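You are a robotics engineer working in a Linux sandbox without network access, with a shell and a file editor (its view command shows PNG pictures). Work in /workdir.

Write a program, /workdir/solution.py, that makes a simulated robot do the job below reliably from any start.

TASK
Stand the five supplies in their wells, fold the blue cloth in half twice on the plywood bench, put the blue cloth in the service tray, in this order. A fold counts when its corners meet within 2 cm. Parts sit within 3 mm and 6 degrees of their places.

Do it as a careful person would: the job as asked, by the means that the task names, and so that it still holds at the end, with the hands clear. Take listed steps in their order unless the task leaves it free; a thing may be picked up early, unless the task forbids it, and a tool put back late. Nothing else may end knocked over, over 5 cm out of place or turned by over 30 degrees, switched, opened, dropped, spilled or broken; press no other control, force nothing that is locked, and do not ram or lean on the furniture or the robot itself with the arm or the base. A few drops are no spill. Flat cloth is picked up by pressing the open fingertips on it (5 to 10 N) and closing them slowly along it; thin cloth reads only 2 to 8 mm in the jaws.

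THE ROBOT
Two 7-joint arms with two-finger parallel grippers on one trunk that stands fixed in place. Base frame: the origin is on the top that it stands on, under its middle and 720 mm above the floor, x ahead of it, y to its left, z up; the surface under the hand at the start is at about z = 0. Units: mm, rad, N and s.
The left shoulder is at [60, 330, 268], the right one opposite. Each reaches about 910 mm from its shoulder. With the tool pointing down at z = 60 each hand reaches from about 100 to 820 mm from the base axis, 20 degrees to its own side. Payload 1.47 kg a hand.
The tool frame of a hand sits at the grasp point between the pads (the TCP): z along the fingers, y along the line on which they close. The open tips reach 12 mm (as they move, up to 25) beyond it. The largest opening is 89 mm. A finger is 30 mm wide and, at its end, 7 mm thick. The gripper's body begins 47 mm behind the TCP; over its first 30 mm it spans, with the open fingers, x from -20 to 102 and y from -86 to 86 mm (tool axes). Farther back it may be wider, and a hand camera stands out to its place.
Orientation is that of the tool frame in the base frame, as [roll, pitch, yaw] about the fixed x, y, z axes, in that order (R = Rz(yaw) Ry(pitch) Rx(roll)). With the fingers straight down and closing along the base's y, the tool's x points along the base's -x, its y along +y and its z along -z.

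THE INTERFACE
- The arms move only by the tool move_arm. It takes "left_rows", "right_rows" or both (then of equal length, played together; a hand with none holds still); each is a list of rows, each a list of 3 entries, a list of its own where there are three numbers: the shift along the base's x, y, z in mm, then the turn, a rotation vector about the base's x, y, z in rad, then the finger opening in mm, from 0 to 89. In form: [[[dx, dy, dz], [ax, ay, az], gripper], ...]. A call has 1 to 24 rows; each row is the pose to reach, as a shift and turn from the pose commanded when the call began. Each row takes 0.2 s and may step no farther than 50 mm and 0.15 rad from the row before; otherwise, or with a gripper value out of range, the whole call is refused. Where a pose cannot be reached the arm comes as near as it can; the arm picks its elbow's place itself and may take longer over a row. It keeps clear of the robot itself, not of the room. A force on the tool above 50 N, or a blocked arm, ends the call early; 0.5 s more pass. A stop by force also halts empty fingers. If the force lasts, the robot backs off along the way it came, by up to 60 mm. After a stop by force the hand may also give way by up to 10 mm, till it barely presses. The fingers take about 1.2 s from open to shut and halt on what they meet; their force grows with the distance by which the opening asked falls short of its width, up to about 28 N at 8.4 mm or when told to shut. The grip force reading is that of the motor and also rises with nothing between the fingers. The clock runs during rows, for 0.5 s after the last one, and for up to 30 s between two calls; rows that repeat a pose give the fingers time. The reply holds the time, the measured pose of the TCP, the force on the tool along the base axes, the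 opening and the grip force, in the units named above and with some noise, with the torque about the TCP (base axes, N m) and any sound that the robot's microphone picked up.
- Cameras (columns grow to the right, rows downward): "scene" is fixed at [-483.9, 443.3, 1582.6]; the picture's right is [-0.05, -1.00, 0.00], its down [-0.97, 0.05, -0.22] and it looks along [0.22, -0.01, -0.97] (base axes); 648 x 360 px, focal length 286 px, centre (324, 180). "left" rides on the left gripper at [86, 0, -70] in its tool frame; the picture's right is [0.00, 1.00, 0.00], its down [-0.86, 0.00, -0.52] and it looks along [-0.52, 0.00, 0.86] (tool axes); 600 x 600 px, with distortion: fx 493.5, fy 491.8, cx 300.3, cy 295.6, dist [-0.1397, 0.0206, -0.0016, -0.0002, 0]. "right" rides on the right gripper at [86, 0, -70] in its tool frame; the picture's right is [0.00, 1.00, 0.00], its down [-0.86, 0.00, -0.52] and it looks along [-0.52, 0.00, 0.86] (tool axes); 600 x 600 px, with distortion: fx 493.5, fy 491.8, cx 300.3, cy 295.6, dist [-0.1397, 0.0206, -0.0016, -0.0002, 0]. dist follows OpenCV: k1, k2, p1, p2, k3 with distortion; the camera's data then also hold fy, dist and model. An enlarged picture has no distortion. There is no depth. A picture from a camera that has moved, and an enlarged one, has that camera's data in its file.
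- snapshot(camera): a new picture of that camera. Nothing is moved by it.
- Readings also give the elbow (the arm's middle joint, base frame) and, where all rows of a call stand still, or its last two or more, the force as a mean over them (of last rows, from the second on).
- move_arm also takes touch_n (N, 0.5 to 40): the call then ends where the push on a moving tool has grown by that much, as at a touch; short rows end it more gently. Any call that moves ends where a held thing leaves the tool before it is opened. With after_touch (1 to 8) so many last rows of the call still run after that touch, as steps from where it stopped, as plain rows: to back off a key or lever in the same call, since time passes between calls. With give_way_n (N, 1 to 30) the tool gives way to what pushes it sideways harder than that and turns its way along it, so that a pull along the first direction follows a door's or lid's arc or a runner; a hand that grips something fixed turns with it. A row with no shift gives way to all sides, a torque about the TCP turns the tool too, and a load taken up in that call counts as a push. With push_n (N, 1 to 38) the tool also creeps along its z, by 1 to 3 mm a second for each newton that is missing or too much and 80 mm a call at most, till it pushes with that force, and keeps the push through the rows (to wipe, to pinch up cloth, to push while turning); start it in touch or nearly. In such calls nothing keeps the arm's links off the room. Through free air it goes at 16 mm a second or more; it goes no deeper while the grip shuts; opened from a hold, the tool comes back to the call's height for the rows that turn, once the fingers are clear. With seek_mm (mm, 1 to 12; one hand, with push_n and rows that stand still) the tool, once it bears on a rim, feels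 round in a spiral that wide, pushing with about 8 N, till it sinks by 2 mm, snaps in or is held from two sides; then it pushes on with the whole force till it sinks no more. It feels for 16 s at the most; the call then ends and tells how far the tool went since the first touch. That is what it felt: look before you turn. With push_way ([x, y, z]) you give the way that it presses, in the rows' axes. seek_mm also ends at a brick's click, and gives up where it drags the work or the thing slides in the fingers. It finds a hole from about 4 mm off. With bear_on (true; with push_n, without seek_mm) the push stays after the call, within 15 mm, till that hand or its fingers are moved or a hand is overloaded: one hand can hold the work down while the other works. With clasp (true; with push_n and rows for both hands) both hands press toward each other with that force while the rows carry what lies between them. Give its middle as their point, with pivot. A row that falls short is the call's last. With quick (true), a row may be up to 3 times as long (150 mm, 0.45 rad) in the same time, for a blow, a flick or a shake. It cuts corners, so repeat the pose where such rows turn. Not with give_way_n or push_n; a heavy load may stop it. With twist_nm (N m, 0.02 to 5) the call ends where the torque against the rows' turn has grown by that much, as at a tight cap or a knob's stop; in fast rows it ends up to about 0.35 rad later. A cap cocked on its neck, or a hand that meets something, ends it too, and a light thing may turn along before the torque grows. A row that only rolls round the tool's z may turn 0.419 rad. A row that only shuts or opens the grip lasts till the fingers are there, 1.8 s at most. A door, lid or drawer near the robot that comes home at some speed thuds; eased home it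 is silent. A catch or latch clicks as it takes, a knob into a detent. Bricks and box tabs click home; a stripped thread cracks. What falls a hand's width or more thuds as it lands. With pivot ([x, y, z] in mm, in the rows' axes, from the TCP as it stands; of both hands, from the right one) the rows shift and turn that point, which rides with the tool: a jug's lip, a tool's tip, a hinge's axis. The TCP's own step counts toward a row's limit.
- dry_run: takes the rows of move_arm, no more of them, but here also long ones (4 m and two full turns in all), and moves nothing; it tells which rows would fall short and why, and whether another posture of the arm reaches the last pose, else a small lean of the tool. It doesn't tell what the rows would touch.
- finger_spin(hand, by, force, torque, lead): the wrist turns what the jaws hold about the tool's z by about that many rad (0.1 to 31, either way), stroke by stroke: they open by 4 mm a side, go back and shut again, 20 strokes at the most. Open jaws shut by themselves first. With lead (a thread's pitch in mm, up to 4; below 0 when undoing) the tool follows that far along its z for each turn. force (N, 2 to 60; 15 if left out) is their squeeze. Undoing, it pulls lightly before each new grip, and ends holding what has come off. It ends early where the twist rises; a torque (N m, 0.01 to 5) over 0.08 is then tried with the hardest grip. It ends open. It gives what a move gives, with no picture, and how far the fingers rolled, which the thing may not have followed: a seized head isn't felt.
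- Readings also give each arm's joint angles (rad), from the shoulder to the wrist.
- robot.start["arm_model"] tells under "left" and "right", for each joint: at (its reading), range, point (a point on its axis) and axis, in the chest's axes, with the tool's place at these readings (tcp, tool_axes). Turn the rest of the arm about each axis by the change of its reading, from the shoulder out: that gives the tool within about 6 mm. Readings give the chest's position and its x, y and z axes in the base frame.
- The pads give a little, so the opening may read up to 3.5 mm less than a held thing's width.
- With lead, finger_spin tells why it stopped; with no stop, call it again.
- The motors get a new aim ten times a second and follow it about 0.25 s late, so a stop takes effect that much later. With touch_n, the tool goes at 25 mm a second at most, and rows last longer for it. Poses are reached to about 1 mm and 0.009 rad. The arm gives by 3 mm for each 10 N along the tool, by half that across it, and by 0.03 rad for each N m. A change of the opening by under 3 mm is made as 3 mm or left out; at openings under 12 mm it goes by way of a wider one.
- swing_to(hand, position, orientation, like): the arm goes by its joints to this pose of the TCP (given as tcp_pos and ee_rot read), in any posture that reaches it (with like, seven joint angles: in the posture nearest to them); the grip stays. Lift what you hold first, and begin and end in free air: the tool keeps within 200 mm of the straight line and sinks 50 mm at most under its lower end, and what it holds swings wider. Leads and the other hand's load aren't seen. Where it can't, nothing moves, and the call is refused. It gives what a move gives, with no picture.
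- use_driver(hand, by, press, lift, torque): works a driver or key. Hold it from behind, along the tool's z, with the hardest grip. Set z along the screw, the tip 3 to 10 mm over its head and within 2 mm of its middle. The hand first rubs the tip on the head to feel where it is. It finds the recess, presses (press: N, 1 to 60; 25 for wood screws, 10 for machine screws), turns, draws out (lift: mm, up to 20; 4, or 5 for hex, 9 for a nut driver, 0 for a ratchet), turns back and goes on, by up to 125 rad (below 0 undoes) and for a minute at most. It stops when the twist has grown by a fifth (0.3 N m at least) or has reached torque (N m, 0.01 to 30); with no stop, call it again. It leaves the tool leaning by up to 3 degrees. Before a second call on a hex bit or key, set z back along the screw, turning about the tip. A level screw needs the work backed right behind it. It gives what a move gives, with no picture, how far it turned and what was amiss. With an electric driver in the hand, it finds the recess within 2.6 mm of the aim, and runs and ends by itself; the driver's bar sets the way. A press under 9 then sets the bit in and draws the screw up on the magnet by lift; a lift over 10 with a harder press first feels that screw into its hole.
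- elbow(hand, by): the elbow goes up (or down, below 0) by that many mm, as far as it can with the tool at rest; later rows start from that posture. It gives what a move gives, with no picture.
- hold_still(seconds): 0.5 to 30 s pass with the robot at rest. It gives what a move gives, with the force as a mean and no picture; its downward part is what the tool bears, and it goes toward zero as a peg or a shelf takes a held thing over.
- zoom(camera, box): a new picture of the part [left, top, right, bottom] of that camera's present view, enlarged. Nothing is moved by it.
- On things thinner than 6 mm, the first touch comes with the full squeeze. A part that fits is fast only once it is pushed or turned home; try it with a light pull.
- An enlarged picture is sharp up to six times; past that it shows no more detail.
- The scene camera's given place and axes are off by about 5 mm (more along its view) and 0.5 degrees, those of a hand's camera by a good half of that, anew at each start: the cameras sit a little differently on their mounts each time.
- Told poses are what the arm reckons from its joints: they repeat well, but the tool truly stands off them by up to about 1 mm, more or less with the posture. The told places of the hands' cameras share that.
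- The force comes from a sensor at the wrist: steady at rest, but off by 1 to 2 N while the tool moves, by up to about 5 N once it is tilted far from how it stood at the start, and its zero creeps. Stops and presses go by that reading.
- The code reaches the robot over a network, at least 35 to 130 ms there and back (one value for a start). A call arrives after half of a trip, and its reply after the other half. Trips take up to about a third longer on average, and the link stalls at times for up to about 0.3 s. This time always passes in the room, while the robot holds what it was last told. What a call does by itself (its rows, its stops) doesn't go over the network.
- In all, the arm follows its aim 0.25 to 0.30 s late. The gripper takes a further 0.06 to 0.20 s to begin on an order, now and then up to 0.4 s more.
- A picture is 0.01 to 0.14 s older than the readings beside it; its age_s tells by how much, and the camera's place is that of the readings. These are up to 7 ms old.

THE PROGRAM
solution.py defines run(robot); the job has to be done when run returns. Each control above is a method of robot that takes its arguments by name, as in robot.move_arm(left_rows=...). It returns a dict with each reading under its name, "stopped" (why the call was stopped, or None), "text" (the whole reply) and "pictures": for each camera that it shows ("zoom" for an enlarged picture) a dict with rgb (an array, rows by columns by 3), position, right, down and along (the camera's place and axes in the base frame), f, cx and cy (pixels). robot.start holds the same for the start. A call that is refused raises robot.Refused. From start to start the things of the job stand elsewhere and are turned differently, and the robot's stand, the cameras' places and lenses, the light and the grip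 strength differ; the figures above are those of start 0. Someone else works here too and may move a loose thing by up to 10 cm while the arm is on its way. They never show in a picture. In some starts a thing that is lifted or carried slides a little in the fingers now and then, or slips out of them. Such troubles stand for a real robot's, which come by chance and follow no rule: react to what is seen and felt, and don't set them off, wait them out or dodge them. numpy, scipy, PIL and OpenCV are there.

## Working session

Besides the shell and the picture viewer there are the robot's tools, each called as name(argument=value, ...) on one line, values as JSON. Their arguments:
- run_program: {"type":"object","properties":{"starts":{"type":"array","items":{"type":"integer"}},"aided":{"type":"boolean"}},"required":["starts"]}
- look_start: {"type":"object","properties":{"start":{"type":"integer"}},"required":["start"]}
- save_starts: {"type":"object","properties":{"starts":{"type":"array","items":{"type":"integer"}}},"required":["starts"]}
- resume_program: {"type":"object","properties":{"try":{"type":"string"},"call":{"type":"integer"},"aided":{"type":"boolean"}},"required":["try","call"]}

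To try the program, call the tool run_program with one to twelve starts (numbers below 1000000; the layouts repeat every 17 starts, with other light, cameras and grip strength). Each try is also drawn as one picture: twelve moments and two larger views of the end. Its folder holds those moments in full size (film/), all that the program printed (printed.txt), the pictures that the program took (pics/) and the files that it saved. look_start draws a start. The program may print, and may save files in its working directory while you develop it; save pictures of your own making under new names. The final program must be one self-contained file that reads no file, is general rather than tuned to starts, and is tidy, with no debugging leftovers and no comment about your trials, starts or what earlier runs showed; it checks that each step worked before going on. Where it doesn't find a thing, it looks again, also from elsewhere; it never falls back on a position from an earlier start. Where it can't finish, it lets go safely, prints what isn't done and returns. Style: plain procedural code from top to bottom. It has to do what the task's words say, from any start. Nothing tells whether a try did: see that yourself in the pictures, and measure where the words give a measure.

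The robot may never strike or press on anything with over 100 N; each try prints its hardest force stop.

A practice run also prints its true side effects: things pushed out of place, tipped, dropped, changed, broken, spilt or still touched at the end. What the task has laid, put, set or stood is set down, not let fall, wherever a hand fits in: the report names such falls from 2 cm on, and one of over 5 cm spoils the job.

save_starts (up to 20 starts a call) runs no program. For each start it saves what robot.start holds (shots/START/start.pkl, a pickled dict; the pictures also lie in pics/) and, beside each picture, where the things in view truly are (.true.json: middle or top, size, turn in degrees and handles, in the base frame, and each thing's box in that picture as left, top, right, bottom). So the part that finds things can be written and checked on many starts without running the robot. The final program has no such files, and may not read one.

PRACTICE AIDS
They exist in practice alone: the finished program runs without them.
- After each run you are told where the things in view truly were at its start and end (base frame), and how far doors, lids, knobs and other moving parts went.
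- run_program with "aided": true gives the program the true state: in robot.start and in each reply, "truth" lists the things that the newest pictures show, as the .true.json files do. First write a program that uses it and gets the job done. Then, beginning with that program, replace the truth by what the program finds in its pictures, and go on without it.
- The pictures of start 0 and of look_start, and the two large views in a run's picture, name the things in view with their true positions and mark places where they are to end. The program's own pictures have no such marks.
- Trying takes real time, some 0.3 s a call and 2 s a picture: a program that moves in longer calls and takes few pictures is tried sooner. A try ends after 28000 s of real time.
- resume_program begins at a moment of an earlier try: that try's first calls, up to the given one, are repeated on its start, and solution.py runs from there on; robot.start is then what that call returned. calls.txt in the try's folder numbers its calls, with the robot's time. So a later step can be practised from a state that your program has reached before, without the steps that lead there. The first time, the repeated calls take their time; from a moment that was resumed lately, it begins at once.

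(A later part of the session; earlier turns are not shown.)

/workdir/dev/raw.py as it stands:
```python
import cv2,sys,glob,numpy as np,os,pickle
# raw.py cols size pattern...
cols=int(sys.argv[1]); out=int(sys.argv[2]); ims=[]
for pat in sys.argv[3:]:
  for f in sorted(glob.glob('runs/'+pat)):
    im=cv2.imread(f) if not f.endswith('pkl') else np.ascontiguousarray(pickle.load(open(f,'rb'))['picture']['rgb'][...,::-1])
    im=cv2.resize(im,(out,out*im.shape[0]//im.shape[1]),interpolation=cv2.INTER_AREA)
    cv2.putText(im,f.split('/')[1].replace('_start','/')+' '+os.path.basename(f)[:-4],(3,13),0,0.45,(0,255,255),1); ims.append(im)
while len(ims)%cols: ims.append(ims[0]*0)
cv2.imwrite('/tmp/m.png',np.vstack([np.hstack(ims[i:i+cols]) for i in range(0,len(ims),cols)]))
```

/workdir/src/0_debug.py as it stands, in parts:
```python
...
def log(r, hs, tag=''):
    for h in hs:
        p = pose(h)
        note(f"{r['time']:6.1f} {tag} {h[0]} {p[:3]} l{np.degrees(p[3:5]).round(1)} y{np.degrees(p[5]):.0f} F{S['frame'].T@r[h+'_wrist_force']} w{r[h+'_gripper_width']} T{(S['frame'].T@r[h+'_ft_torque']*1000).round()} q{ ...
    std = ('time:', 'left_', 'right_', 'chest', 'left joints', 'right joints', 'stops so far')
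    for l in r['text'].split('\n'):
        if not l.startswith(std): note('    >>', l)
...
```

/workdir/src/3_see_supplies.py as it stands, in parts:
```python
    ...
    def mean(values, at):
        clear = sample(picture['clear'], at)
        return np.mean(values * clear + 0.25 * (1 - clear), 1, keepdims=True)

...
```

run_program(starts=[100,101,102,103,104,105,106,107,108,109,110,111], aided=true)

```text
start 100: the program ran to its end; ended at 648 s after 364 calls; force stops 0; side effects: none; picture: runs/115_start100/film.png
truly, at the start (base frame, mm): contact spray can middle [216.0, 65.0, 62.0], turned -113.0 degrees; flux bottle middle [114.0, 159.0, 47.0], turned 14.0 degrees; solder tube middle [125.0, 67.0, 47.0], turned 105.0 degrees; paste jar middle [237.0, 149.0, 36.0], turned 62.0 degrees; blue cloth middle [558.0, -431.0, 22.0], its own corners [[617.0, -528.0, 10.0], [620.0, -424.0, 1.0], [548.0, -343.0, 1.0], [523.0, -533.0, 2.0]], 20% lying open; plywood bench top [134.0, -149.0, 0.0], turned 135.0 degrees; service tray top [371.0, -82.0, 4.0], turned 135.0 degrees; service tray middle [346.0, -106.0, 15.0], turned 135.0 degrees; supplies mat middle [197.0, 119.0, 6.0], turned 135.0 degrees
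truly, at the end (base frame, mm): contact spray can middle [328.0, -260.0, 54.0], turned -101.0 degrees; flux bottle middle [293.0, -225.0, 39.0], turned 60.0 degrees; solder tube middle [262.0, -194.0, 39.0], turned 141.0 degrees; glue tube middle [234.0, -165.0, 34.0], turned -158.0 degrees; paste jar middle [197.0, -128.0, 28.0], turned 162.0 degrees; blue cloth middle [371.0, -90.0, 7.0], its own corners [[484.0, -110.0, 8.0], [485.0, -109.0, 10.0], [478.0, -111.0, 11.0], [481.0, -111.0, 6.0]], 26% lying open; plywood bench top [134.0, -149.0, 0.0], turned 135.0 degrees; service tray top [371.0, -82.0, 4.0], turned 135.0 degrees; supplies mat middle [197.0, 119.0, 6.0], turned 135.0 degrees; service tray middle [347.0, -106.0, 15.0], turned 135.0 degrees
The job is done.

start 101: the program ran to its end; ended at 1186 s after 880 calls; force stops 0; side effects: none; picture: runs/115_start101/film.png
truly, at the start (base frame, mm): contact spray can middle [105.0, 81.0, 62.0], turned 27.0 degrees; flux bottle middle [42.0, 166.0, 16.0], turned -135.0 degrees; solder tube middle [160.0, 126.0, 47.0], turned -121.0 degrees; glue tube middle [288.0, 50.0, 42.0], turned 33.0 degrees; paste jar middle [122.0, -2.0, 36.0], turned 180.0 degrees; blue cloth middle [528.0, -562.0, 21.0], its own corners [[617.0, -645.0, 7.0], [604.0, -563.0, 1.0], [470.0, -484.0, 1.0], [511.0, -646.0, 1.0]], 21% lying open; plywood bench top [99.0, -184.0, 0.0], turned 135.0 degrees; service tray top [335.0, -117.0, 4.0], turned 135.0 degrees; service tray middle [311.0, -141.0, 15.0], turned 135.0 degrees; supplies mat middle [170.0, 71.0, 6.0], turned 135.0 degrees
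truly, at the end (base frame, mm): contact spray can middle [292.0, -296.0, 54.0], turned 62.0 degrees; flux bottle middle [257.0, -261.0, 39.0], turned -169.0 degrees; solder tube middle [226.0, -230.0, 39.0], turned -68.0 degrees; glue tube middle [198.0, -201.0, 34.0], turned 67.0 degrees; paste jar middle [-22.0, -231.0, 22.0], turned -141.0 degrees; blue cloth middle [336.0, -129.0, 8.0], its own corners [[446.0, -153.0, 13.0], [449.0, -130.0, 10.0], [440.0, -143.0, 14.0], [444.0, -159.0, 10.0]], 27% lying open; plywood bench top [99.0, -184.0, 0.0], turned 135.0 degrees; service tray top [335.0, -118.0, 4.0], turned 135.0 degrees; supplies mat middle [170.0, 71.0, 6.0], turned 135.0 degrees
Not done: the paste jar is not seen in its well.

start 102: the program ran to its end; ended at 555 s after 270 calls; force stops 0; side effects: none; picture: runs/115_start102/film.png
truly, at the start (base frame, mm): contact spray can middle [162.0, -55.0, 62.0], turned 104.0 degrees; flux bottle middle [249.0, 13.0, 47.0], turned -58.0 degrees; solder tube middle [131.0, 18.0, 47.0], turned -116.0 degrees; paste jar middle [175.0, 136.0, 36.0], turned -151.0 degrees; blue cloth middle [616.0, -557.0, 20.0], its own corners [[680.0, -662.0, 4.0], [686.0, -559.0, 2.0], [576.0, -476.0, 1.0], [577.0, -641.0, 5.0]], 24% lying open; plywood bench top [134.0, -219.0, 0.0], turned 135.0 degrees; service tray top [370.0, -153.0, 4.0], turned 135.0 degrees; service tray middle [346.0, -177.0, 15.0], turned 135.0 degrees; supplies mat middle [203.0, 25.0, 6.0], turned 136.0 degrees
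truly, at the end (base frame, mm): contact spray can middle [327.0, -331.0, 54.0], turned 128.0 degrees; flux bottle middle [293.0, -295.0, 39.0], turned -46.0 degrees; solder tube middle [262.0, -264.0, 39.0], turned -79.0 degrees; glue tube middle [234.0, -236.0, 34.0], turned -168.0 degrees; paste jar middle [197.0, -198.0, 28.0], turned -107.0 degrees; blue cloth middle [370.0, -155.0, 8.0], its own corners [[480.0, -171.0, 5.0], [476.0, -165.0, 13.0], [481.0, -165.0, 11.0], [481.0, -162.0, 7.0]], 25% lying open; plywood bench top [134.0, -219.0, 0.0], turned 135.0 degrees; service tray top [371.0, -153.0, 4.0], turned 135.0 degrees; supplies mat middle [203.0, 25.0, 6.0], turned 136.0 degrees
The job is done.

start 103: the program ran to its end; ended at 941 s after 491 calls; force stops 0; side effects: none; picture: runs/115_start103/film.png
truly, at the start (base frame, mm): contact spray can middle [99.0, 173.0, 62.0], turned 23.0 degrees; paste jar middle [194.0, 144.0, 36.0], turned -33.0 degrees; blue cloth middle [483.0, -496.0, 21.0], its own corners [[532.0, -598.0, 8.0], [553.0, -506.0, 1.0], [461.0, -428.0, 1.0], [420.0, -587.0, 9.0]], 22% lying open; plywood bench top [64.0, -149.0, 0.0], turned 135.0 degrees; service tray top [300.0, -82.0, 4.0], turned 135.0 degrees; service tray middle [276.0, -106.0, 15.0], turned 135.0 degrees; supplies mat middle [134.0, 106.0, 6.0], turned 135.0 degrees
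truly, at the end (base frame, mm): contact spray can middle [257.0, -261.0, 54.0], turned 167.0 degrees; flux bottle middle [221.0, -225.0, 39.0], turned -105.0 degrees; solder tube middle [191.0, -193.0, 39.0], turned 83.0 degrees; glue tube middle [163.0, -166.0, 34.0], turned 126.0 degrees; paste jar middle [126.0, -128.0, 28.0], turned 52.0 degrees; blue cloth middle [296.0, -84.0, 8.0], its own corners [[407.0, -85.0, 8.0], [409.0, -86.0, 6.0], [404.0, -91.0, 7.0], [399.0, -91.0, 14.0]], 26% lying open; plywood bench top [64.0, -149.0, 0.0], turned 135.0 degrees; service tray top [300.0, -82.0, 4.0], turned 135.0 degrees; supplies mat middle [134.0, 106.0, 6.0], turned 135.0 degrees; service tray middle [276.0, -106.0, 15.0], turned 135.0 degrees
The job is done.

start 104: the program ran to its end; ended at 1012 s after 556 calls; force stops 0; side effects: none; picture: runs/115_start104/film.png
truly, at the start (base frame, mm): contact spray can middle [147.0, -28.0, 62.0], turned -109.0 degrees; flux bottle middle [65.0, 171.0, 16.0], turned 45.0 degrees; solder tube middle [249.0, 184.0, 12.0], turned -36.0 degrees; glue tube middle [120.0, 214.0, 10.0], turned 40.0 degrees; paste jar middle [124.0, 49.0, 36.0], turned 52.0 degrees; blue cloth middle [532.0, -486.0, 24.0], its own corners [[607.0, -559.0, 3.0], [600.0, -480.0, 1.0], [505.0, -403.0, 2.0], [486.0, -577.0, 1.0]], 19% lying open; plywood bench top [99.0, -184.0, 0.0], turned 135.0 degrees; service tray top [335.0, -117.0, 4.0], turned 135.0 degrees; service tray middle [311.0, -141.0, 15.0], turned 135.0 degrees; supplies mat middle [170.0, 71.0, 6.0], turned 135.0 degrees
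truly, at the end (base frame, mm): contact spray can middle [293.0, -295.0, 54.0], turned -73.0 degrees; flux bottle middle [257.0, -260.0, 39.0], turned 59.0 degrees; solder tube middle [226.0, -229.0, 39.0], turned 76.0 degrees; glue tube middle [199.0, -200.0, 34.0], turned -139.0 degrees; paste jar middle [162.0, -164.0, 28.0], turned 120.0 degrees; blue cloth middle [330.0, -120.0, 8.0], its own corners [[442.0, -129.0, 10.0], [421.0, -125.0, 13.0], [441.0, -135.0, 6.0], [442.0, -132.0, 7.0]], 25% lying open; plywood bench top [99.0, -184.0, 0.0], turned 135.0 degrees; service tray top [335.0, -117.0, 4.0], turned 135.0 degrees; supplies mat middle [170.0, 71.0, 6.0], turned 135.0 degrees
The job is done.

start 105: the program ran to its end; ended at 629 s after 317 calls; force stops 0; side effects: none; picture: runs/115_start105/film.png
truly, at the start (base frame, mm): contact spray can middle [182.0, -20.0, 62.0], turned 41.0 degrees; flux bottle middle [325.0, 113.0, 16.0], turned 134.0 degrees; paste jar middle [181.0, 157.0, 36.0], turned 10.0 degrees; blue cloth middle [650.0, -525.0, 22.0], its own corners [[656.0, -648.0, 17.0], [724.0, -586.0, 17.0], [642.0, -451.0, 2.0], [537.0, -532.0, 1.0]], 21% lying open; plywood bench top [134.0, -219.0, 0.0], turned 135.0 degrees; service tray top [371.0, -153.0, 4.0], turned 135.0 degrees; service tray middle [346.0, -177.0, 15.0], turned 135.0 degrees; supplies mat middle [184.0, 44.0, 6.0], turned 134.0 degrees
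truly, at the end (base frame, mm): contact spray can middle [328.0, -331.0, 54.0], turned 65.0 degrees; flux bottle middle [293.0, -296.0, 39.0], turned -139.0 degrees; solder tube middle [262.0, -265.0, 39.0], turned 46.0 degrees; glue tube middle [233.0, -236.0, 34.0], turned 153.0 degrees; paste jar middle [197.0, -199.0, 28.0], turned 54.0 degrees; blue cloth middle [364.0, -153.0, 11.0], its own corners [[470.0, -177.0, 5.0], [466.0, -166.0, 13.0], [476.0, -171.0, 7.0], [473.0, -168.0, 6.0]], 24% lying open; plywood bench top [134.0, -219.0, 0.0], turned 135.0 degrees; service tray top [371.0, -153.0, 4.0], turned 135.0 degrees; supplies mat middle [184.0, 44.0, 6.0], turned 134.0 degrees
The job is done.

start 106: the program ran to its end; ended at 1212 s after 566 calls; force stops 0; side effects: none; picture: runs/115_start106/film.png
truly, at the start (base frame, mm): contact spray can middle [235.0, 30.0, 62.0], turned 41.0 degrees; flux bottle middle [128.0, -6.0, 47.0], turned 164.0 degrees; solder tube middle [314.0, 61.0, 47.0], turned -116.0 degrees; glue tube middle [131.0, -85.0, 10.0], turned 129.0 degrees; paste jar middle [188.0, 87.0, 36.0], turned 138.0 degrees; blue cloth middle [640.0, -556.0, 21.0], its own corners [[640.0, -674.0, 1.0], [713.0, -604.0, 1.0], [637.0, -485.0, 1.0], [590.0, -624.0, 6.0]], 21% lying open; service tray top [370.0, -153.0, 4.0], turned 135.0 degrees; service tray middle [346.0, -177.0, 15.0], turned 135.0 degrees; supplies mat middle [176.0, 69.0, 6.0], turned 131.0 degrees
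truly, at the end (base frame, mm): contact spray can middle [328.0, -329.0, 54.0], turned 53.0 degrees; flux bottle middle [293.0, -294.0, 39.0], turned -168.0 degrees; solder tube middle [261.0, -262.0, 39.0], turned 101.0 degrees; glue tube middle [233.0, -235.0, 34.0], turned -9.0 degrees; paste jar middle [196.0, -197.0, 28.0], turned -178.0 degrees; blue cloth middle [367.0, -153.0, 9.0], its own corners [[481.0, -159.0, 7.0], [480.0, -158.0, 6.0], [477.0, -161.0, 5.0], [463.0, -148.0, 11.0]], 25% lying open; plywood bench top [134.0, -219.0, 0.0], turned 135.0 degrees; service tray top [371.0, -151.0, 4.0], turned 135.0 degrees; supplies mat middle [176.0, 69.0, 6.0], turned 131.0 degrees
The job is done.

start 107: the program ran to its end; ended at 751 s after 391 calls; force stops 0; side effects: none; picture: runs/115_start107/film.png
truly, at the start (base frame, mm): contact spray can middle [87.0, -57.0, 19.0], turned 140.0 degrees; paste jar middle [249.0, 142.0, 36.0], turned -78.0 degrees; blue cloth middle [589.0, -484.0, 22.0], its own corners [[658.0, -576.0, 10.0], [662.0, -492.0, 1.0], [576.0, -359.0, 2.0], [535.0, -576.0, 1.0]], 23% lying open; plywood bench top [99.0, -184.0, 0.0], turned 135.0 degrees; service tray top [335.0, -117.0, 4.0], turned 135.0 degrees; service tray middle [311.0, -141.0, 15.0], turned 135.0 degrees; supplies mat middle [183.0, 85.0, 6.0], turned 141.0 degrees
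truly, at the end (base frame, mm): contact spray can middle [292.0, -295.0, 54.0], turned 99.0 degrees; flux bottle middle [258.0, -261.0, 39.0], turned -112.0 degrees; solder tube middle [227.0, -230.0, 39.0], turned 66.0 degrees; glue tube middle [198.0, -200.0, 34.0], turned 9.0 degrees; paste jar middle [161.0, -164.0, 28.0], turned -46.0 degrees; blue cloth middle [333.0, -115.0, 8.0], its own corners [[443.0, -118.0, 6.0], [438.0, -113.0, 12.0], [445.0, -112.0, 8.0], [442.0, -111.0, 7.0]], 25% lying open; plywood bench top [99.0, -184.0, 0.0], turned 135.0 degrees; service tray top [336.0, -117.0, 4.0], turned 135.0 degrees; supplies mat middle [183.0, 85.0, 6.0], turned 141.0 degrees
The job is done.

start 108: the program ran to its end; ended at 670 s after 360 calls; force stops 0; side effects: none; picture: runs/115_start108/film.png
truly, at the start (base frame, mm): contact spray can middle [184.0, 59.0, 62.0], turned 41.0 degrees; flux bottle middle [196.0, -39.0, 47.0], turned -137.0 degrees; solder tube middle [183.0, 159.0, 47.0], turned -149.0 degrees; paste jar middle [240.0, 6.0, 36.0], turned -123.0 degrees; blue cloth middle [583.0, -537.0, 22.0], its own corners [[600.0, -658.0, 1.0], [649.0, -555.0, 1.0], [581.0, -459.0, 1.0], [526.0, -615.0, 2.0]], 22% lying open; service tray top [370.0, -153.0, 4.0], turned 135.0 degrees; service tray middle [346.0, -177.0, 15.0], turned 135.0 degrees; supplies mat middle [198.0, 42.0, 6.0], turned 134.0 degrees
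truly, at the end (base frame, mm): contact spray can middle [328.0, -331.0, 54.0], turned 65.0 degrees; flux bottle middle [292.0, -296.0, 39.0], turned -77.0 degrees; solder tube middle [261.0, -264.0, 39.0], turned -64.0 degrees; glue tube middle [233.0, -236.0, 34.0], turned -49.0 degrees; paste jar middle [196.0, -200.0, 28.0], turned -79.0 degrees; blue cloth middle [367.0, -168.0, 9.0], its own corners [[473.0, -202.0, 6.0], [477.0, -198.0, 11.0], [472.0, -196.0, 12.0], [471.0, -204.0, 5.0]], 25% lying open; plywood bench top [134.0, -219.0, 0.0], turned 135.0 degrees; service tray top [371.0, -153.0, 4.0], turned 135.0 degrees; supplies mat middle [198.0, 42.0, 6.0], turned 134.0 degrees
The job is done.

start 109: the program ran to its end; ended at 683 s after 349 calls; force stops 0; side effects: none; picture: runs/115_start109/film.png
truly, at the start (base frame, mm): contact spray can middle [141.0, -39.0, 62.0], turned -34.0 degrees; flux bottle middle [105.0, 116.0, 47.0], turned -11.0 degrees; solder tube middle [122.0, 40.0, 47.0], turned 132.0 degrees; glue tube middle [243.0, 185.0, 10.0], turned -52.0 degrees; paste jar middle [233.0, 48.0, 36.0], turned 19.0 degrees; blue cloth middle [528.0, -497.0, 20.0], its own corners [[628.0, -580.0, 9.0], [605.0, -502.0, 1.0], [489.0, -401.0, 1.0], [509.0, -562.0, 26.0]], 24% lying open; plywood bench top [99.0, -184.0, 0.0], turned 135.0 degrees; service tray top [335.0, -117.0, 4.0], turned 135.0 degrees; service tray middle [311.0, -141.0, 15.0], turned 135.0 degrees; supplies mat middle [163.0, 76.0, 6.0], turned 132.0 degrees
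truly, at the end (base frame, mm): contact spray can middle [289.0, -295.0, 54.0], turned 2.0 degrees; flux bottle middle [254.0, -259.0, 39.0], turned 25.0 degrees; solder tube middle [222.0, -228.0, 39.0], turned -160.0 degrees; glue tube middle [194.0, -199.0, 34.0], turned 61.0 degrees; paste jar middle [158.0, -162.0, 28.0], turned 112.0 degrees; blue cloth middle [328.0, -116.0, 9.0], its own corners [[438.0, -128.0, 7.0], [430.0, -117.0, 20.0], [439.0, -119.0, 8.0], [436.0, -121.0, 7.0]], 25% lying open; plywood bench top [99.0, -184.0, 0.0], turned 135.0 degrees; service tray top [333.0, -117.0, 4.0], turned 134.0 degrees; supplies mat middle [163.0, 76.0, 6.0], turned 132.0 degrees
The job is done.

start 110: the program ran to its end; ended at 1133 s after 537 calls; force stops 0; side effects: none; picture: runs/115_start110/film.png
truly, at the start (base frame, mm): contact spray can middle [76.0, 152.0, 19.0], turned -132.0 degrees; flux bottle middle [118.0, 45.0, 47.0], turned 135.0 degrees; solder tube middle [151.0, -103.0, 12.0], turned 139.0 degrees; paste jar middle [273.0, 175.0, 22.0], turned -47.0 degrees; blue cloth middle [590.0, -598.0, 21.0], its own corners [[658.0, -687.0, 8.0], [667.0, -590.0, 1.0], [561.0, -501.0, 1.0], [540.0, -690.0, 1.0]], 20% lying open; plywood bench top [134.0, -219.0, 0.0], turned 135.0 degrees; service tray top [370.0, -153.0, 4.0], turned 135.0 degrees; service tray middle [346.0, -177.0, 15.0], turned 135.0 degrees; supplies mat middle [205.0, 35.0, 6.0], turned 135.0 degrees
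truly, at the end (base frame, mm): contact spray can middle [328.0, -331.0, 54.0], turned -144.0 degrees; flux bottle middle [292.0, -295.0, 39.0], turned 171.0 degrees; solder tube middle [262.0, -264.0, 39.0], turned -75.0 degrees; glue tube middle [234.0, -235.0, 34.0], turned -78.0 degrees; paste jar middle [198.0, -199.0, 28.0], turned -22.0 degrees; blue cloth middle [609.0, -425.0, 7.0], its own corners [[413.0, -349.0, 11.0], [692.0, -469.0, 1.0], [680.0, -408.0, 2.0], [698.0, -305.0, 31.0]], 49% lying open; plywood bench top [134.0, -219.0, 0.0], turned 135.0 degrees; service tray top [371.0, -152.0, 4.0], turned 135.0 degrees; supplies mat middle [205.0, 35.0, 6.0], turned 135.0 degrees
Not done: the cloth does not lie folded in the tray.

start 111: the program ran to its end; ended at 741 s after 418 calls; force stops 0; side effects: none; picture: runs/115_start111/film.png
truly, at the start (base frame, mm): contact spray can middle [290.0, 58.0, 62.0], turned -96.0 degrees; flux bottle middle [159.0, -37.0, 47.0], turned -71.0 degrees; paste jar middle [198.0, 58.0, 36.0], turned 125.0 degrees; blue cloth middle [648.0, -522.0, 22.0], its own corners [[683.0, -641.0, 5.0], [724.0, -525.0, 1.0], [661.0, -422.0, 1.0], [553.0, -574.0, 1.0]], 21% lying open; service tray top [370.0, -153.0, 4.0], turned 135.0 degrees; service tray middle [346.0, -177.0, 15.0], turned 135.0 degrees; supplies mat middle [203.0, 56.0, 6.0], turned 124.0 degrees
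truly, at the end (base frame, mm): contact spray can middle [329.0, -331.0, 54.0], turned -96.0 degrees; flux bottle middle [293.0, -295.0, 39.0], turned -47.0 degrees; solder tube middle [263.0, -264.0, 39.0], turned -53.0 degrees; glue tube middle [234.0, -236.0, 34.0], turned -173.0 degrees; paste jar middle [197.0, -199.0, 28.0], turned 114.0 degrees; blue cloth middle [369.0, -152.0, 8.0], its own corners [[482.0, -164.0, 17.0], [477.0, -159.0, 23.0], [470.0, -161.0, 23.0], [479.0, -166.0, 13.0]], 26% lying open; plywood bench top [134.0, -219.0, 0.0], turned 135.0 degrees; service tray top [371.0, -153.0, 4.0], turned 135.0 degrees; supplies mat middle [203.0, 56.0, 6.0], turned 124.0 degrees
The job is done.
```

```bash
cd /workdir; cat > dev/errs2.py <<'EOF'
import sys,re,json,numpy as np,glob,os
np.set_printoptions(precision=0,suppress=True,linewidth=200)
f=lambda a:'('+','.join(f'{x:3.0f}' for x in a)+')'
for run in sorted(glob.glob('runs/'+sys.argv[1])):
    order=None; line=run[5:]
    for l in open(run+'/log.txt'):
        if l.startswith('== supplies'): line+=' '+l.strip()
        m=re.match(r'\s+note (sides|misfit|in tray|pinched napkin|corner)(.*)',l)
        if m: line+='  '+m[1][:6]+re.sub(r'\[\[.*\]\]|^ [a-z]+','',m[2]).replace(', ',',').replace('. ',' ')[:32]
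        m=re.match(r'\s+CLOTH (\w+) (\d+) (\[\[.*\]\]) ',l)
        if not m: continue
        tag,t,C=m[1],int(m[2]),np.array(json.loads(m[3]),float)
        if tag=='ahead':
            top=np.argsort(-C[:,2])[:2]; bot=[k for k in range(4) if k not in top]
            tl,tr=sorted(top,key=lambda k:C[k,0]); bl,br=sorted(bot,key=lambda k:C[k,0]); order=[tl,bl,br,tr]
        if tag in('folded','strip','rawstrip'):
            c=C[order]
            if tag!='folded': c=np.column_stack([-c[:,1],c[:,0],c[:,2]])
            line+=f'\n   {t:4d} {tag[:6]:6s} L{f(c[0]-c[1])} R{f(c[3]-c[2])} {max(np.linalg.norm(c[0]-c[1]),np.linalg.norm(c[3]-c[2])):3.0f}'
        if tag in('rawsquare','square','tray'):
            c=C[order]; a=np.radians({'square':45,'rawsquare':45,'ready':5,'tray':40}[tag]); d=c[:,:2]-c[1:3,:2].mean(0)
            x,y=[np.array([np.cos(a+s),np.sin(a+s)]) for s in (-np.pi/4,np.pi/4)]
            loc=np.column_stack([d@x,d@y,c[:,2]])
            D=np.linalg.norm(c[:,None]-c,axis=2).max(); D2=np.linalg.norm(c[:,None,:2]-c[:,:2],axis=2).max()
            line+=f'\n   {t:4d} {tag[:6]:6s} '+' '.join(n+f(p) for n,p in zip(('TL','BL','BR','TR'),loc))+f' max {D:3.0f} flat {D2:3.0f}'
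    print(line)
EOF
python3 dev/errs2.py '115_*'; python3 dev/ridge.py '115_*' | cut -c1-160
```

```text
115_start100 == supplies [] 282 [0, 0, 0, 1, 1]
    482 folded L(  5,-11,  1) R(  4,-23, -2)  23  sides [340 167 340 168.] [6,3,1,0] 57
    497 rawstr L(  5,-11,  0) R(  4,-23, -3)  24  sides [167 339 169 341.] [2,0,1,6] 57
    534 strip  L(  7, -8,  1) R(  4,-19,  0)  19  sides [166 339 162 336.] [2,1,1,2] 56  misfit 2.0  pinche 3.6 4.3
    574 rawsqu TL( -3,  1,  5) BL(  0,  2,  3) BR(  0, -2,  2) TR( -4,-10,  1) max  13 flat  13  sides [170 172 171 172.] [3,1,2,3] 29
    592 square TL( -3, -0,  6) BL(  0,  2,  4) BR(  0, -2,  2) TR( -4,-11,  1) max  14 flat  14  sides [169 172 172 169.] [1,3,2,3] 29  misfit 4.5  sides [169 172 171 170.] [1,2,1,3] 29  corner 4.0
    633 tray   TL( -3, -5, 11) BL( -0,  1, 10) BR(  0, -1,  8) TR( -1, -3,  6) max   7 flat   7  in tra  [169 171 166 173.] [2,1,3,6]
115_start101 == supplies ['paste jar'] 760 [0, 2, 0, 0, 19]
    993 folded L(  8, -4, -2) R(  5,-17,  3)  18  sides [344 156 337 168.] [12,3,1,1] 5
   1009 rawstr L( 10,  2, -1) R(  5,-16,  3)  17  sides [158 338 168 344.] [3,0,9,13] 5
   1048 strip  L( 10, 11, -3) R(  6,-22,  1)  23  sides [163 336 161 340.] [10,0,2,12]   misfit 12.2  pinche 6.0 2.4  pinche 3.2 4.1
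   1102 rawsqu TL(  4, -6,  4) BL( -6,  9,  4) BR(  6, -9,  5) TR(  8,-21,  1) max  34 flat  34  sides [171 171 173 180.] [13,0,2,4] 3
   1126 square TL(  2, -5,  7) BL( -8,  9,  5) BR(  8, -9,  5) TR( 10,-20,  1) max  34 flat  34  sides [168 171 173 176.] [12,1,2,3] 2  misfit 12.4  sides [168 170 173 177.] [12,1,2,4] 2  corner 4.3
   1170 tray   TL( -3, -6, 14) BL( -8,  8, 10) BR(  8, -8, 13) TR( 11,-14, 10) max  29 flat  29  in tra  [183 170 165 185.] [18,2,3,8]
115_start102 == supplies [] 201 [0, 0, 0, 0, 0]
    363 folded L(  7, -5,  1) R( -1, -8,  1)   9  sides [338 165 339 166.] [3,3,1,2] 56
    378 rawstr L(  6, -5,  0) R(  2, -9,  1)   9  sides [166 338 166 336.] [2,2,2,4] 56
    425 strip  L( 10, -1,  1) R(  1,-10,  1)  10  sides [158 338 162 329.] [1,2,2,4] 55  misfit 3.6  pinche 7.1 4.3
    473 rawsqu TL( -2, -2, 18) BL(  2, -0,  7) BR( -2,  0,  2) TR(  6,-12,  1) max  21 flat  14  sides [167 172 171 169.] [2,2,1,3] 28
    496 square TL( -4, -3,  9) BL(  1, -1,  8) BR( -1,  1,  2) TR(  5,-10,  1) max  14 flat  13  sides [165 173 171 168.] [2,2,1,3] 28  misfit 4.7  sides [166 172 171 169.] [3,2,1,3] 28  corner 3.7
    538 tray   TL( -2, -5, 13) BL(  1, -1, 11) BR( -1,  1,  7) TR(  6, -6,  5) max  11 flat   9  in tra  [170 174 164 169.] [3,1,4,3]
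115_start103 == supplies [] 291 [0, 0, 0, 1, 1]
    762 folded L(  9,-15,  5) R( -7, -3,  1)  18  sides [334 166 340 163.] [1,3,0,1] 56
    778 rawstr L(  8,-12,  6) R( -5, -5,  1)  16  sides [167 341 166 330.] [2,1,1,1] 56
    821 strip  L(  7, -9,  6) R( -6, -8,  2)  13  sides [159 337 165 326.] [2,2,1,0] 55  misfit 1.9  pinche 4.0 4.4
    859 rawsqu TL( -3,-13, 11) BL( -1, -0,  3) BR(  1,  0,  1) TR(  1,-13,  3) max  17 flat  14  sides [168 172 170 168.] [0,2,2,4] 28
    882 square TL( -2,-11,  9) BL( -2, -0,  3) BR(  2,  0,  1) TR(  2,-13,  3) max  14 flat  13  sides [165 172 170 167.] [3,3,2,4] 28  misfit 4.1  sides [166 172 171 168.] [3,3,2,3] 28  corner 3.6
    924 tray   TL( -1,-11, 14) BL( -1, -1,  8) BR(  1,  1,  6) TR(  2, -6,  7) max  14 flat  11  in tra  [167 170 167 171.] [3,1,7,5]
115_start104 == supplies [] 453 [0, 1, 3, 4, 0]
    832 folded L( 10,-16,  2) R( -9,-12, -2)  19  sides [330 166 340 165.] [1,2,2,1] 55
    847 rawstr L( 11,-15,  2) R(-10,-12, -2)  19  sides [166 338 166 329.] [2,2,1,1] 55
    894 strip  L( 17,-10,  2) R(  2, -8,  3)  20  sides [163 336 166 330.] [1,3,2,2] 55  misfit 2.3  pinche 3.6 3.2
    930 rawsqu TL(-15, -4,  6) BL( -2,  1,  2) BR(  2, -1,  1) TR(  0, -7,  1) max  18 flat  17  sides [168 172 170 168.] [5,2,1,4] 28
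    954 square TL(-18, -9,  8) BL( -1,  2,  4) BR(  1, -2,  2) TR(  0, -8,  1) max  21 flat  20  sides [166 172 170 166.] [3,3,1,4] 28  misfit 3.5  sides [167 170 170 166.] [3,2,1,4] 28  corner 3.6
    996 tray   TL(-18,-13, 13) BL( -1,  1, 10) BR(  1, -1,  7) TR(  2, -4,  6) max  23 flat  22  in tra  [168 169 166 171.] [2,1,3,5]
115_start105 == supplies [] 268 [0, 2, 0, 0, 0]
    440 folded L(  6,-12,  2) R( -9, -4, 13)  16  sides [337 169 342 166.] [1,1,1,2] 56
    455 rawstr L(  8,-10,  1) R( -8, -4, 13)  16  sides [169 341 166 335.] [1,1,2,2] 56
    503 strip  L(  2, -9,  1) R( -1,  1,  5)   9  sides [162 340 163 330.] [1,2,1,1] 55  misfit 1.3  pinche 3.6 4.4
    548 rawsqu TL( -5, -2, 15) BL(  2,  1, 11) BR( -2, -1,  4) TR(  5,-11,  1) max  19 flat  13  sides [169 174 171 170.] [0,3,3,5] 29
    571 square TL(-10, -6,  9) BL(  2,  1,  5) BR( -2, -1,  4) TR(  2,-12,  1) max  17 flat  15  sides [168 173 171 168.] [1,2,2,4] 29  misfit 5.3  sides [169 173 171 169.] [1,2,2,5] 29  corner 4.0
    614 tray   TL( -8, -4, 13) BL(  2,  0,  7) BR( -2, -0,  6) TR(  3, -8,  5) max  14 flat  11  in tra  [173 176 150 156.] [5,1,10,1]
115_start106 == supplies [] 322 [0, 0, 2, 1, 0]
   1024 folded L(  4,-31, 16) R(  2, -9,  4)  35  sides [330 167 338 166.] [7,5,1,1] 55
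   1039 rawstr L(  9,-29, 15) R(  3, -9,  3)  34  sides [167 337 166 329.] [5,1,2,7] 55
   1084 strip  L( 15,-28, 12) R(  7, -2,  7)  34  sides [161 333 164 330.] [4,3,2,6] 54  misfit 5.9  pinche 4.0 4.0
   1130 rawsqu TL(-19, -5, 17) BL(  0,  0,  2) BR(  0,  0,  1) TR( -2, -7,  1) max  25 flat  20  sides [171 172 171 170.] [5,4,2,4] 29
   1154 square TL(-20, -5,  7) BL(  0,  0,  2) BR( -0, -0,  1) TR( -2, -8,  1) max  21 flat  21  sides [171 172 171 169.] [4,5,2,3] 29  misfit 4.1  sides [171 170 171 170.] [5,4,2,4] 28  corner 3.5
   1196 tray   TL(-19, -7, 11) BL(  1,  0,  7) BR( -1, -0,  6) TR( -1, -4,  5) max  22 flat  22  in tra  [167 170 166 171.] [3,1,9,3]
115_start107 == supplies [] 276 [1, 0, 0, 0, 0]
    576 folded L( 17, -6, 19) R( -3, -5, 12)  26  sides [335 163 337 165.] [2,1,1,2] 55
    591 rawstr L( 18, -5, 17) R( -1, -4,  8)  25  sides [164 338 166 333.] [1,1,4,4] 55
    631 strip  L( 14, -1,  2) R( -3,  0,  2)  14  sides [162 338 164 331.] [1,1,1,2] 55  misfit 2.2  pinche 4.0 4.0
    668 rawsqu TL( -2, -8, 15) BL(  1,  0,  3) BR( -1, -0,  2) TR(  3, -9,  1) max  15 flat  10  sides [167 173 169 169.] [2,1,2,6] 28
    691 square TL( -4, -8,  6) BL(  2,  0,  3) BR( -2, -0,  2) TR(  2, -8,  1) max  10 flat  10  sides [166 172 169 167.] [4,2,1,5] 28  misfit 4.4  sides [166 171 169 168.] [4,2,1,4] 28  corner 4.0
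    735 tray   TL( -2, -5, 12) BL(  1,  1,  8) BR( -1, -1,  7) TR(  5, -5,  6) max   9 flat   7  in tra  [166 170 167 172.] [3,1,4,5]
115_start108 == supplies [] 279 [0, 0, 3, 0, 0]
    507 folded L(  8, -5,  2) R(  1,-19, -1)  19  sides [340 167 340 166.] [6,1,1,1] 56
    522 rawstr L(  8, -5,  2) R(  2,-19, -1)  19  sides [167 339 166 339.] [1,1,1,6] 56
    561 strip  L(  8, -5,  2) R(  4,-26, -3)  26  sides [165 338 161 336.] [1,1,2,5] 56  misfit 5.4  pinche 4.0 4.0
    595 rawsqu TL( -6, -1,  8) BL( -1,  4,  8) BR(  1, -4,  1) TR( -1,-10,  1) max  15 flat  13  sides [169 172 169 169.] [1,1,2,4] 28
    614 square TL( -6, -1,  7) BL( -0,  3,  6) BR(  0, -3,  1) TR( -0,-10,  1) max  14 flat  13  sides [166 172 169 168.] [1,2,2,4] 28  misfit 4.0  sides [167 172 170 169.] [2,3,2,4] 28  corner 4.8
    656 tray   TL( -5,  0, 12) BL( -0,  2, 11) BR(  0, -2,  6) TR(  0, -5,  5) max  10 flat   8  in tra  [171 174 155 173.] [3,2,4,2]
115_start109 == supplies [] 336 [0, 0, 0, 2, 1]
    498 folded L( 13, -5, 14) R( -6, -8, 16)  20  sides [331 160 340 163.] [2,2,1,2] 55
    515 rawstr L( 15, -4, 15) R( -4, -7, 15)  22  sides [159 340 166 332.] [1,0,2,4] 55
    557 strip  L( 11, -4, 12) R( -1,  1,  6)  17  sides [150 337 165 327.] [0,0,2,1] 54  misfit 1.1  pinche 3.9 3.2
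    598 rawsqu TL(-14, -4, 20) BL(  0,  2,  4) BR(  0, -2,  3) TR(  5, -6,  1) max  27 flat  19  sides [172 174 170 169.] [4,2,1,2] 28
    622 square TL( -8, -4, 16) BL(  0,  2,  4) BR(  0, -2,  3) TR(  6, -6,  1) max  21 flat  14  sides [168 173 172 164.] [6,1,2,2] 28  misfit 5.7  sides [169 172 172 165.] [6,1,2,2] 28  corner 3.9
    665 tray   TL( -8, -4, 20) BL( -0,  2,  8) BR(  0, -2,  7) TR(  6, -4,  7) max  19 flat  14  in tra  [172 172 164 166.] [6,1,5,4]
115_start110 == supplies [] 321 [1, 0, 1, 0, 1]
    504 folded L( 12,  1,  7) R(  1,-10,  2)  14  sides [337 167 338 167.] [5,3,1,2] 56
    520 rawstr L( 12,  1,  7) R(  1, -9,  2)  14  sides [166 338 168 337.] [2,1,1,6] 56
    557 strip  L( 11, -6,  1) R(  2, -6,  1)  13  sides [165 335 163 339.] [3,2,2,7] 55  misfit 6.8  pinche 4.3 4.1
    598 rawsqu TL( -4,  1,  7) BL(  6,  3,  5) BR( -6, -3,  2) TR( -6,-12,  1) max  20 flat  19  sides [184 178 166 172.] [3,13,4,7] 3
    618 square TL(-10, -4,  6) BL(  6,  3,  5) BR( -6, -3,  2) TR( -8,-11,  1) max  20 flat  19  sides [183 178 167 171.] [3,14,4,6] 3  misfit 15.0
115_start111 == supplies [] 364 [0, 0, 3, 0, 2]
    568 folded L( 20, -5,  9) R( -1,-12,  9)  22  sides [336 168 340 168.] [3,7,2,1] 56
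    583 rawstr L( 20, -5,  9) R( -1,-14,  9)  22  sides [167 338 168 336.] [7,2,1,3] 56
    630 strip  L( 17,  1,  6) R( -4,-12,  3)  18  sides [161 334 166 325.] [5,3,1,3] 55  misfit 5.0  pinche 3.1 4.7
    665 rawsqu TL( -4, -0, 20) BL( -6, -2, 16) BR(  6,  2,  6) TR(  2, -7,  1) max  21 flat  12  sides [173 174 169 171.] [6,2,3,2] 29
    684 square TL( -5, -1, 12) BL( -3,  1, 11) BR(  3, -1,  4) TR(  0,-10,  1) max  15 flat  11  sides [171 173 170 170.] [5,2,3,3] 29  misfit 5.4  sides [171 172 170 170.] [5,2,2,2] 29  corner 4.0
    726 tray   TL( -6, -7, 23) BL( -3, -0, 23) BR(  3,  0, 17) TR(  3, -3, 13) max  14 flat  12  in tra  [174 171 167 174.] [5,1,3,4]
  115_start100 in  -82 ridge  -56 diff   26 lean 20 w 2.0  s382 <431 0.44 g6,1> s264 <330 0.87 g2,0>
  115_start101 in -102 ridge -122 diff  -20 lean 36 w 3.2  s366 <409 0.39 g6,1> s264 <331 0.9 g26,1>
  115_start102 in  -84 ridge  -25 diff   59 lean 32 w 2.5  s365 <338 0.47 g6,205> s264 <334 0.89 g1,1>
  115_start103 in  -74 ridge  -63 diff   11 lean 34 w 1.6 
  115_start103 in  -74 ridge  -64 diff   10 lean 36 w 2.4  s379 <288 0.46 g3,146> s257 <291 0.79 g2,1>
  115_start103 in -113 ridge -146 diff  -33 lean 34 w 3.6  s391 <303 0.48 g11,120> s270 <336 0.85 g2,2>
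  115_start104 in  -63 ridge  -53 diff   10 lean 30 w 3.2  s327 <317 0.42 g36,33> s269 <331 0.61 g10,1> s254
  115_start104 in -109 ridge -141 diff  -32 lean 34 w 8.4  s355 <399 0.41 g10,1> s263 <334 0.8 g5,2>
  115_start105 in -103 ridge -149 diff  -46 lean 32 w 3.2  s333 <377 0.38 g22,5> s274 <333 0.76 g2,2>
  115_start106 in  -95 ridge -157 diff  -62 lean 34 w 2.0 
  115_start106 in -108 ridge   12 diff  120 lean 10 w 2.9  s161 <176 0.25 g9,42> s205 <342 0.71 g60,4> s208
  115_start106 in  -82 ridge  -47 diff   35 lean 32 w 2.9  s371 <400 0.4 g7,11> s248 <331 0.76 g37,1> s255
  115_start106 in  -79 ridge  -44 diff   35 lean 24 w 2.9  s375 <425 0.42 g21,2> s257 <332 0.81 g5,4>
  115_start107 in  -92 ridge -115 diff  -23 lean 32 w 2.0  s337 <308 0.43 g20,191> s251 <248 0.49 g113,2> s229
  115_start108 in  -81 ridge  -49 diff   32 lean 32 w 2.4  s369 <335 0.44 g6,213> s253 <333 0.88 g0,0>
  115_start109 in  -78 ridge  -76 diff    2 lean  0 w 2.8  s371 <417 0.4 g10,1> s258 <333 0.9 g10,0>
  115_start110 in  -58 ridge  -58 diff   -0 lean  4 w 4.1  s386 <337 0.42 g8,194> s246 <333 0.78 g2,1>
  115_start110 in -109 ridge  -47 diff   62 lean 26 w 2.9  s284 <338 0.68 g9,45> s255 <328 0.61 g5,47> s243
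  115_start110 in  -86 ridge  -27 diff   59 lean 36 w 1.9  s348 <393 0.4 g13,5> s261 <198 0.56 g1,16> s238
  115_start111 in  -90 ridge  -43 diff   47 lean 34 w 2.8  s337 <155 0.44 g18,89> s273 <331 0.88 g10,1>
```

```bash
cd /workdir; grep -E "^==|found|close|gap|wells|>>|refused" runs/115_start101/log.txt | cut -c1-200 | head -120
```

```text
   found contact spray can [ 19.2 130.8  62.    0.    0. ] 0.67 (array([ 17.3, 131.5,  62. ]), 0)
   found flux bottle [-86.3 147.2  16.   -1.6  -0. ] 0.71 (array([-87.3, 147.3,  16. ]), 90)
   found solder tube [ 26.5 201.5  47.    0.    0. ] 0.71 (array([ 24.6, 202.2,  47. ]), 0)
   found glue tube [170. 238.  42.   0.   0.] 0.71 (array([168.9, 238.6,  42. ]), 0)
   found paste jar [89.4 84.4 36.   0.   0. ] 0.66 (array([87.9, 84.6, 36. ]), 0)
==  contact spray can [ 19.2 130.8  62.    0.    0. ] 48
   close contact spray can [ 18.  130.4  62.    0.    0. ] 0.62 (array([ 17.3, 131.5,  62. ]), 0)
    >> stopped in row 16 (left hand): the force on the tool changed by as much as was asked; the commanded pose now lies on the row's line, as far along as the tool got
   gap 0.5
   wells [1, 2, 3, 4] [323.1  -3.   -0.1] [('cont', 1.7, np.float64(0.55))]
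==  solder tube [ 26.5 201.5  47.    0.    0. ] 85
   close solder tube [ 25.7 201.5  47.    0.    0. ] 0.69 (array([ 24.6, 202.2,  47. ]), 0)
    >> stopped in row 15 (left hand): the force on the tool changed by as much as was asked; the commanded pose now lies on the row's line, as far along as the tool got
   gap 2.4
   wells [1, 3, 4] [322.9  -2.9  -0.1] [('cont', 1.7, np.float64(0.55)), ('sold', 0.9, np.float64(0.7))]
==  glue tube [170. 238.  42.   0.   0.] 116
   close glue tube [170.  238.8  42.    0.    0. ] 0.65 (array([168.9, 238.6,  42. ]), 0)
    >> stopped in row 16 (left hand): the force on the tool changed by as much as was asked; the commanded pose now lies on the row's line, as far along as the tool got
   gap 3.0
   wells [1, 4] [323.   -3.2  -0.1] [('cont', 1.4, np.float64(0.55)), ('sold', 0.9, np.float64(0.69)), ('glue', 0.9, np.float64(0.66))]
==  paste jar [89.4 84.4 36.   0.   0. ] 145
   close paste jar [89.4 84.8 36.   0.   0. ] 0.47 (array([87.9, 84.6, 36. ]), 0)
    >> stopped in row 11 (left hand): the held thing left the tool; the commanded pose is now the measured one
   found flux bottle [-86.3 147.2  16.   -1.6   0. ] 0.71 (array([-87.3, 147.3,  16. ]), 90)
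   found paste jar [234.9   5.1  32.1  -1.6  -1.9] 0.66 (array([ 147.3, -179.3,   22. ]), 90)
==  paste jar [234.9   5.1  32.1  -1.6  -1.9] 174
   note refused swing_to it found no way there; nothing moved
   note refused swing_to it found no way there; nothing moved
   note refused swing_to it found no way there; nothing moved
   note refused swing_to it found no way there; nothing moved
   note refused swing_to it found no way there; nothing moved
   note refused swing_to it found no way there; nothing moved
   note refused swing_to it found no way there; nothing moved
   found flux bottle [-85.6 147.3  16.   -1.6   0. ] 0.71 (array([-87.3, 147.3,  16. ]), 90)
   found paste jar [234.9   2.7  30.7  -2.   -1.6] 0.67 (array([ 147.3, -179.3,   22. ]), 90)
==  paste jar [234.9   2.7  30.7  -2.   -1.6] 190
   note refused swing_to it found no way there; nothing moved
   note refused swing_to it found no way there; nothing moved
   note refused swing_to it found no way there; nothing moved
   note refused swing_to it found no way there; nothing moved
   note refused swing_to it found no way there; nothing moved
   found flux bottle [-85.6 147.2  16.   -1.6   0. ] 0.71 (array([-87.3, 147.3,  16. ]), 90)
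   found paste jar [232.3   0.6  27.8  -1.2  -2.4] 0.67 (array([ 147.3, -179.3,   22. ]), 90)
==  flux bottle [-85.6 147.2  16.   -1.6   0. ] 203
   note refused swing_to it found no way there; nothing moved
   note refused swing_to it found no way there; nothing moved
   close flux bottle [-85.6 147.6  16.   -1.6   0. ] 0.65 (array([-87.3, 147.3,  16. ]), 90)
    >> stopped in row 9 (left hand): the force on the tool changed by as much as was asked; the commanded pose now lies on the row's line, as far along as the tool got
==  flux bottle [321.3 122.8  20.    0.    1.6] 230
   close flux bottle [324.6 123.2  20.    0.    1.6] 0.65 (array([324.2, 123.6,  20. ]), 90)
    >> stopped in row 9 (left hand): the force on the tool changed by as much as was asked; the commanded pose now lies on the row's line, as far along as the tool got
==  flux bottle [321.3 207.8  39.    0.    0. ] 248
   close flux bottle [322.5 207.8  39.    0.    0. ] 0.66 (array([320.9, 207.8,  39. ]), 0)
    >> stopped in row 10 (left hand): the held thing left the tool; the commanded pose is now the measured one
   found flux bottle [365.  60.  39.   0.   0.] 0.68 (array([363.6,  59.9,  39. ]), 0)
   found paste jar [230.5   5.8  29.1   0.2  -2.3] 0.66 (array([ 147.3, -179.3,   22. ]), 90)
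==  flux bottle [365.  60.  39.   0.   0.] 276
   close flux bottle [365.   60.4  39.    0.    0. ] 0.6 (array([363.6,  59.9,  39. ]), 0)
    >> stopped in row 15 (left hand): the force on the tool changed by as much as was asked; the commanded pose now lies on the row's line, as far along as the tool got
   gap 4.4
   wells [4] [323.   -3.2  -0.1] [('cont', 0.4, np.float64(0.55)), ('sold', 0.8, np.float64(0.67)), ('glue', 1.1, np.float64(0.66)), ('flux', 0.0, np.float64(0.66))]
==  paste jar [230.5   5.8  29.1   0.2  -2.3] 305
   close paste jar [234.9   4.9  29.1   0.3   2.3] 0.42 (array([ 147.3, -179.3,   22. ]), 90)
   found paste jar [233.4  10.4  28.5  -0.   -2.3] 0.62 (array([ 147.3, -179.3,   22. ]), 90)
==  paste jar [233.4  10.4  28.5  -0.   -2.3] 324
   found paste jar [234.8   6.7  29.3  -1.1  -2.1] 0.64 (array([ 147.3, -179.3,   22. ]), 90)
==  paste jar [234.8   6.7  29.3  -1.1  -2.1] 361
    >> left hand out of reach, approached as far as the arm can: row 2 (row 2: the arm would meet the other arm; short by 31.0 mm and 0.0 rad)
   found paste jar [235.4   5.6  32.2  -1.6  -1.9] 0.67 (array([ 147.3, -179.3,   22. ]), 90)
==  paste jar [235.4   5.6  32.2  -1.6  -1.9] 401
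   note refused swing_to it found no way there; nothing moved
   note refused swing_to it found no way there; nothing moved
   note refused swing_to it found no way there; nothing moved
   note refused swing_to it found no way there; nothing moved
   note refused swing_to it found no way there; nothing moved
   found paste jar [233.5  10.9  28.3  -0.1  -2.2] 0.62 (array([ 147.3, -179.3,   22. ]), 90)
==  paste jar [233.5  10.9  28.3  -0.1  -2.2] 415
   found paste jar [ 158.5 -157.3   41.3   -0.8   -1.9] 0.64 (array([ 147.3, -179.3,   22. ]), 90)
==  paste jar [ 158.5 -157.3   41.3   -0.8   -1.9] 454
   found paste jar [234.2  11.7  28.3  -0.2  -2.2] 0.62 (array([ 147.3, -179.3,   22. ]), 90)
==  paste jar [234.2  11.7  28.3  -0.2  -2.2] 484
   found paste jar [233.6   7.2  30.    0.2   0.8] 0.64 (array([ 147.3, -179.3,   22. ]), 90)
==  paste jar [233.6   7.2  30.    0.2   0.8] 525
    >> left hand out of reach, approached as far as the arm can: row 2 (row 2: the arm would meet the other arm; short by 33.0 mm and 0.0 rad)
   found paste jar [235.5   7.4  30.7  -1.1  -2.1] 0.64 (array([ 147.3, -179.3,   22. ]), 90)
==  paste jar [235.5   7.4  30.7  -1.1  -2.1] 565
    >> left hand out of reach, approached as far as the arm can: row 2 (row 2: the arm would meet the other arm; short by 32.0 mm and 0.0 rad)
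   found paste jar [235.7   5.9  32.2  -1.6  -1.9] 0.67 (array([ 147.3, -179.3,   22. ]), 90)
==  paste jar [235.7   5.9  32.2  -1.6  -1.9] 606
   note refused swing_to it found no way there; nothing moved
   note refused swing_to it found no way there; nothing moved
   note refused swing_to it found no way there; nothing moved
   note refused swing_to it found no way there; nothing moved
   note refused swing_to it found no way there; nothing moved
   found paste jar [230.5   6.2  28.6   0.4  -2.3] 0.65 (array([ 147.3, -179.3,   22. ]), 90)
==  paste jar [230.5   6.2  28.6   0.4  -2.3] 620
   note refused swing_to it found no way there; nothing moved
   close paste jar [233.4   2.1  28.6  -0.6   2.3] 0.43 (array([ 147.3, -179.3,   22. ]), 90)
   found paste jar [232.4   0.6  28.   -1.5  -2.2] 0.66 (array([ 147.3, -179.3,   22. ]), 90)
==  paste jar [232.4   0.6  28.   -1.5  -2.2] 638
   note refused swing_to it found no way there; nothing moved
   note refused swing_to it found no way there; nothing moved
   note refused swing_to it found no way there; nothing moved
   note refused swing_to it found no way there; nothing moved
   note refused swing_to it found no way there; nothing moved
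   note refused swing_to it found no way there; nothing moved
   found paste jar [232.    7.3  28.3  -0.   -2.2] 0.64 (array([ 147.3, -179.3,   22. ]), 90)
==  paste jar [232.    7.3  28.3  -0.   -2.2] 652
   found paste jar [232.6   7.3  29.2  -0.7  -2.3] 0.66 (array([ 147.3, -179.3,   22. ]), 90)
==  paste jar [232.6   7.3  29.2  -0.7  -2.3] 693
   found paste jar [234.3   7.   31.5  -1.   -2.2] 0.64 (array([ 147.3, -179.3,   22. ]), 90)
==  paste jar [234.3   7.   31.5  -1.   -2.2] 704
    >> left hand out of reach, approached as far as the arm can: row 2 (row 2: the arm would meet the other arm; short by 33.0 mm and 0.0 rad)
   found paste jar [236.4   6.6  33.6  -1.6  -1.9] 0.66 (array([ 147.3, -179.3,   22. ]), 90)
==  paste jar [236.4   6.6  33.6  -1.6  -1.9] 745
   note refused swing_to it found no way there; nothing moved
   note refused swing_to it found no way there; nothing moved
   note refused swing_to it found no way there; nothing moved
   note refused swing_to it found no way there; nothing moved
   note refused swing_to it found no way there; nothing moved
```

```bash
cd /workdir; cat dev/mm.py; python3 dev/raw.py 4 450 '115_start100/K*_folded.pkl' '115_start100/K*_strip.pkl' '115_start108/K*_folded.pkl' '115_start108/K*_strip.pkl' '115_start106/K*_folded.pkl' '115_start106/K*_strip.pkl' '115_start104/K*_folded.pkl' '115_start104/K*_strip.pkl' '115_start109/K*_folded.pkl' '115_start109/K*_strip.pkl' '115_start101/K*_folded.pkl' '115_start101/K*_strip.pkl'
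```

```text
import cv2,sys,glob,numpy as np,os
# mm.py cols cx cy half pattern... : crop of top views centred on the cloth
cols=int(sys.argv[1]); half=int(sys.argv[2]); out=int(sys.argv[3]); ims=[]
for pat in sys.argv[4:]:
  for f in sorted(glob.glob('runs/'+pat)):
    im=cv2.imread(f); m=(im.min(2)>250); ys,xs=np.nonzero(m)
    cx,cy=((xs.min()+xs.max())//2,(ys.min()+ys.max())//2) if len(xs) else (300,400)
    im=cv2.copyMakeBorder(im,half,half,half,half,0)[cy:cy+2*half,cx:cx+2*half]
    im=cv2.resize(im,(out,out),interpolation=cv2.INTER_AREA if out<2*half else cv2.INTER_CUBIC)
    cv2.putText(im,f.split('/')[1].replace('_start','/')+' '+os.path.basename(f)[:-4],(3,13),0,0.45,(0,255,255),1); ims.append(im)
while len(ims)%cols: ims.append(ims[0]*0)
cv2.imwrite('/tmp/m.png',np.vstack([np.hstack(ims[i:i+cols]) for i in range(0,len(ims),cols)]))
```

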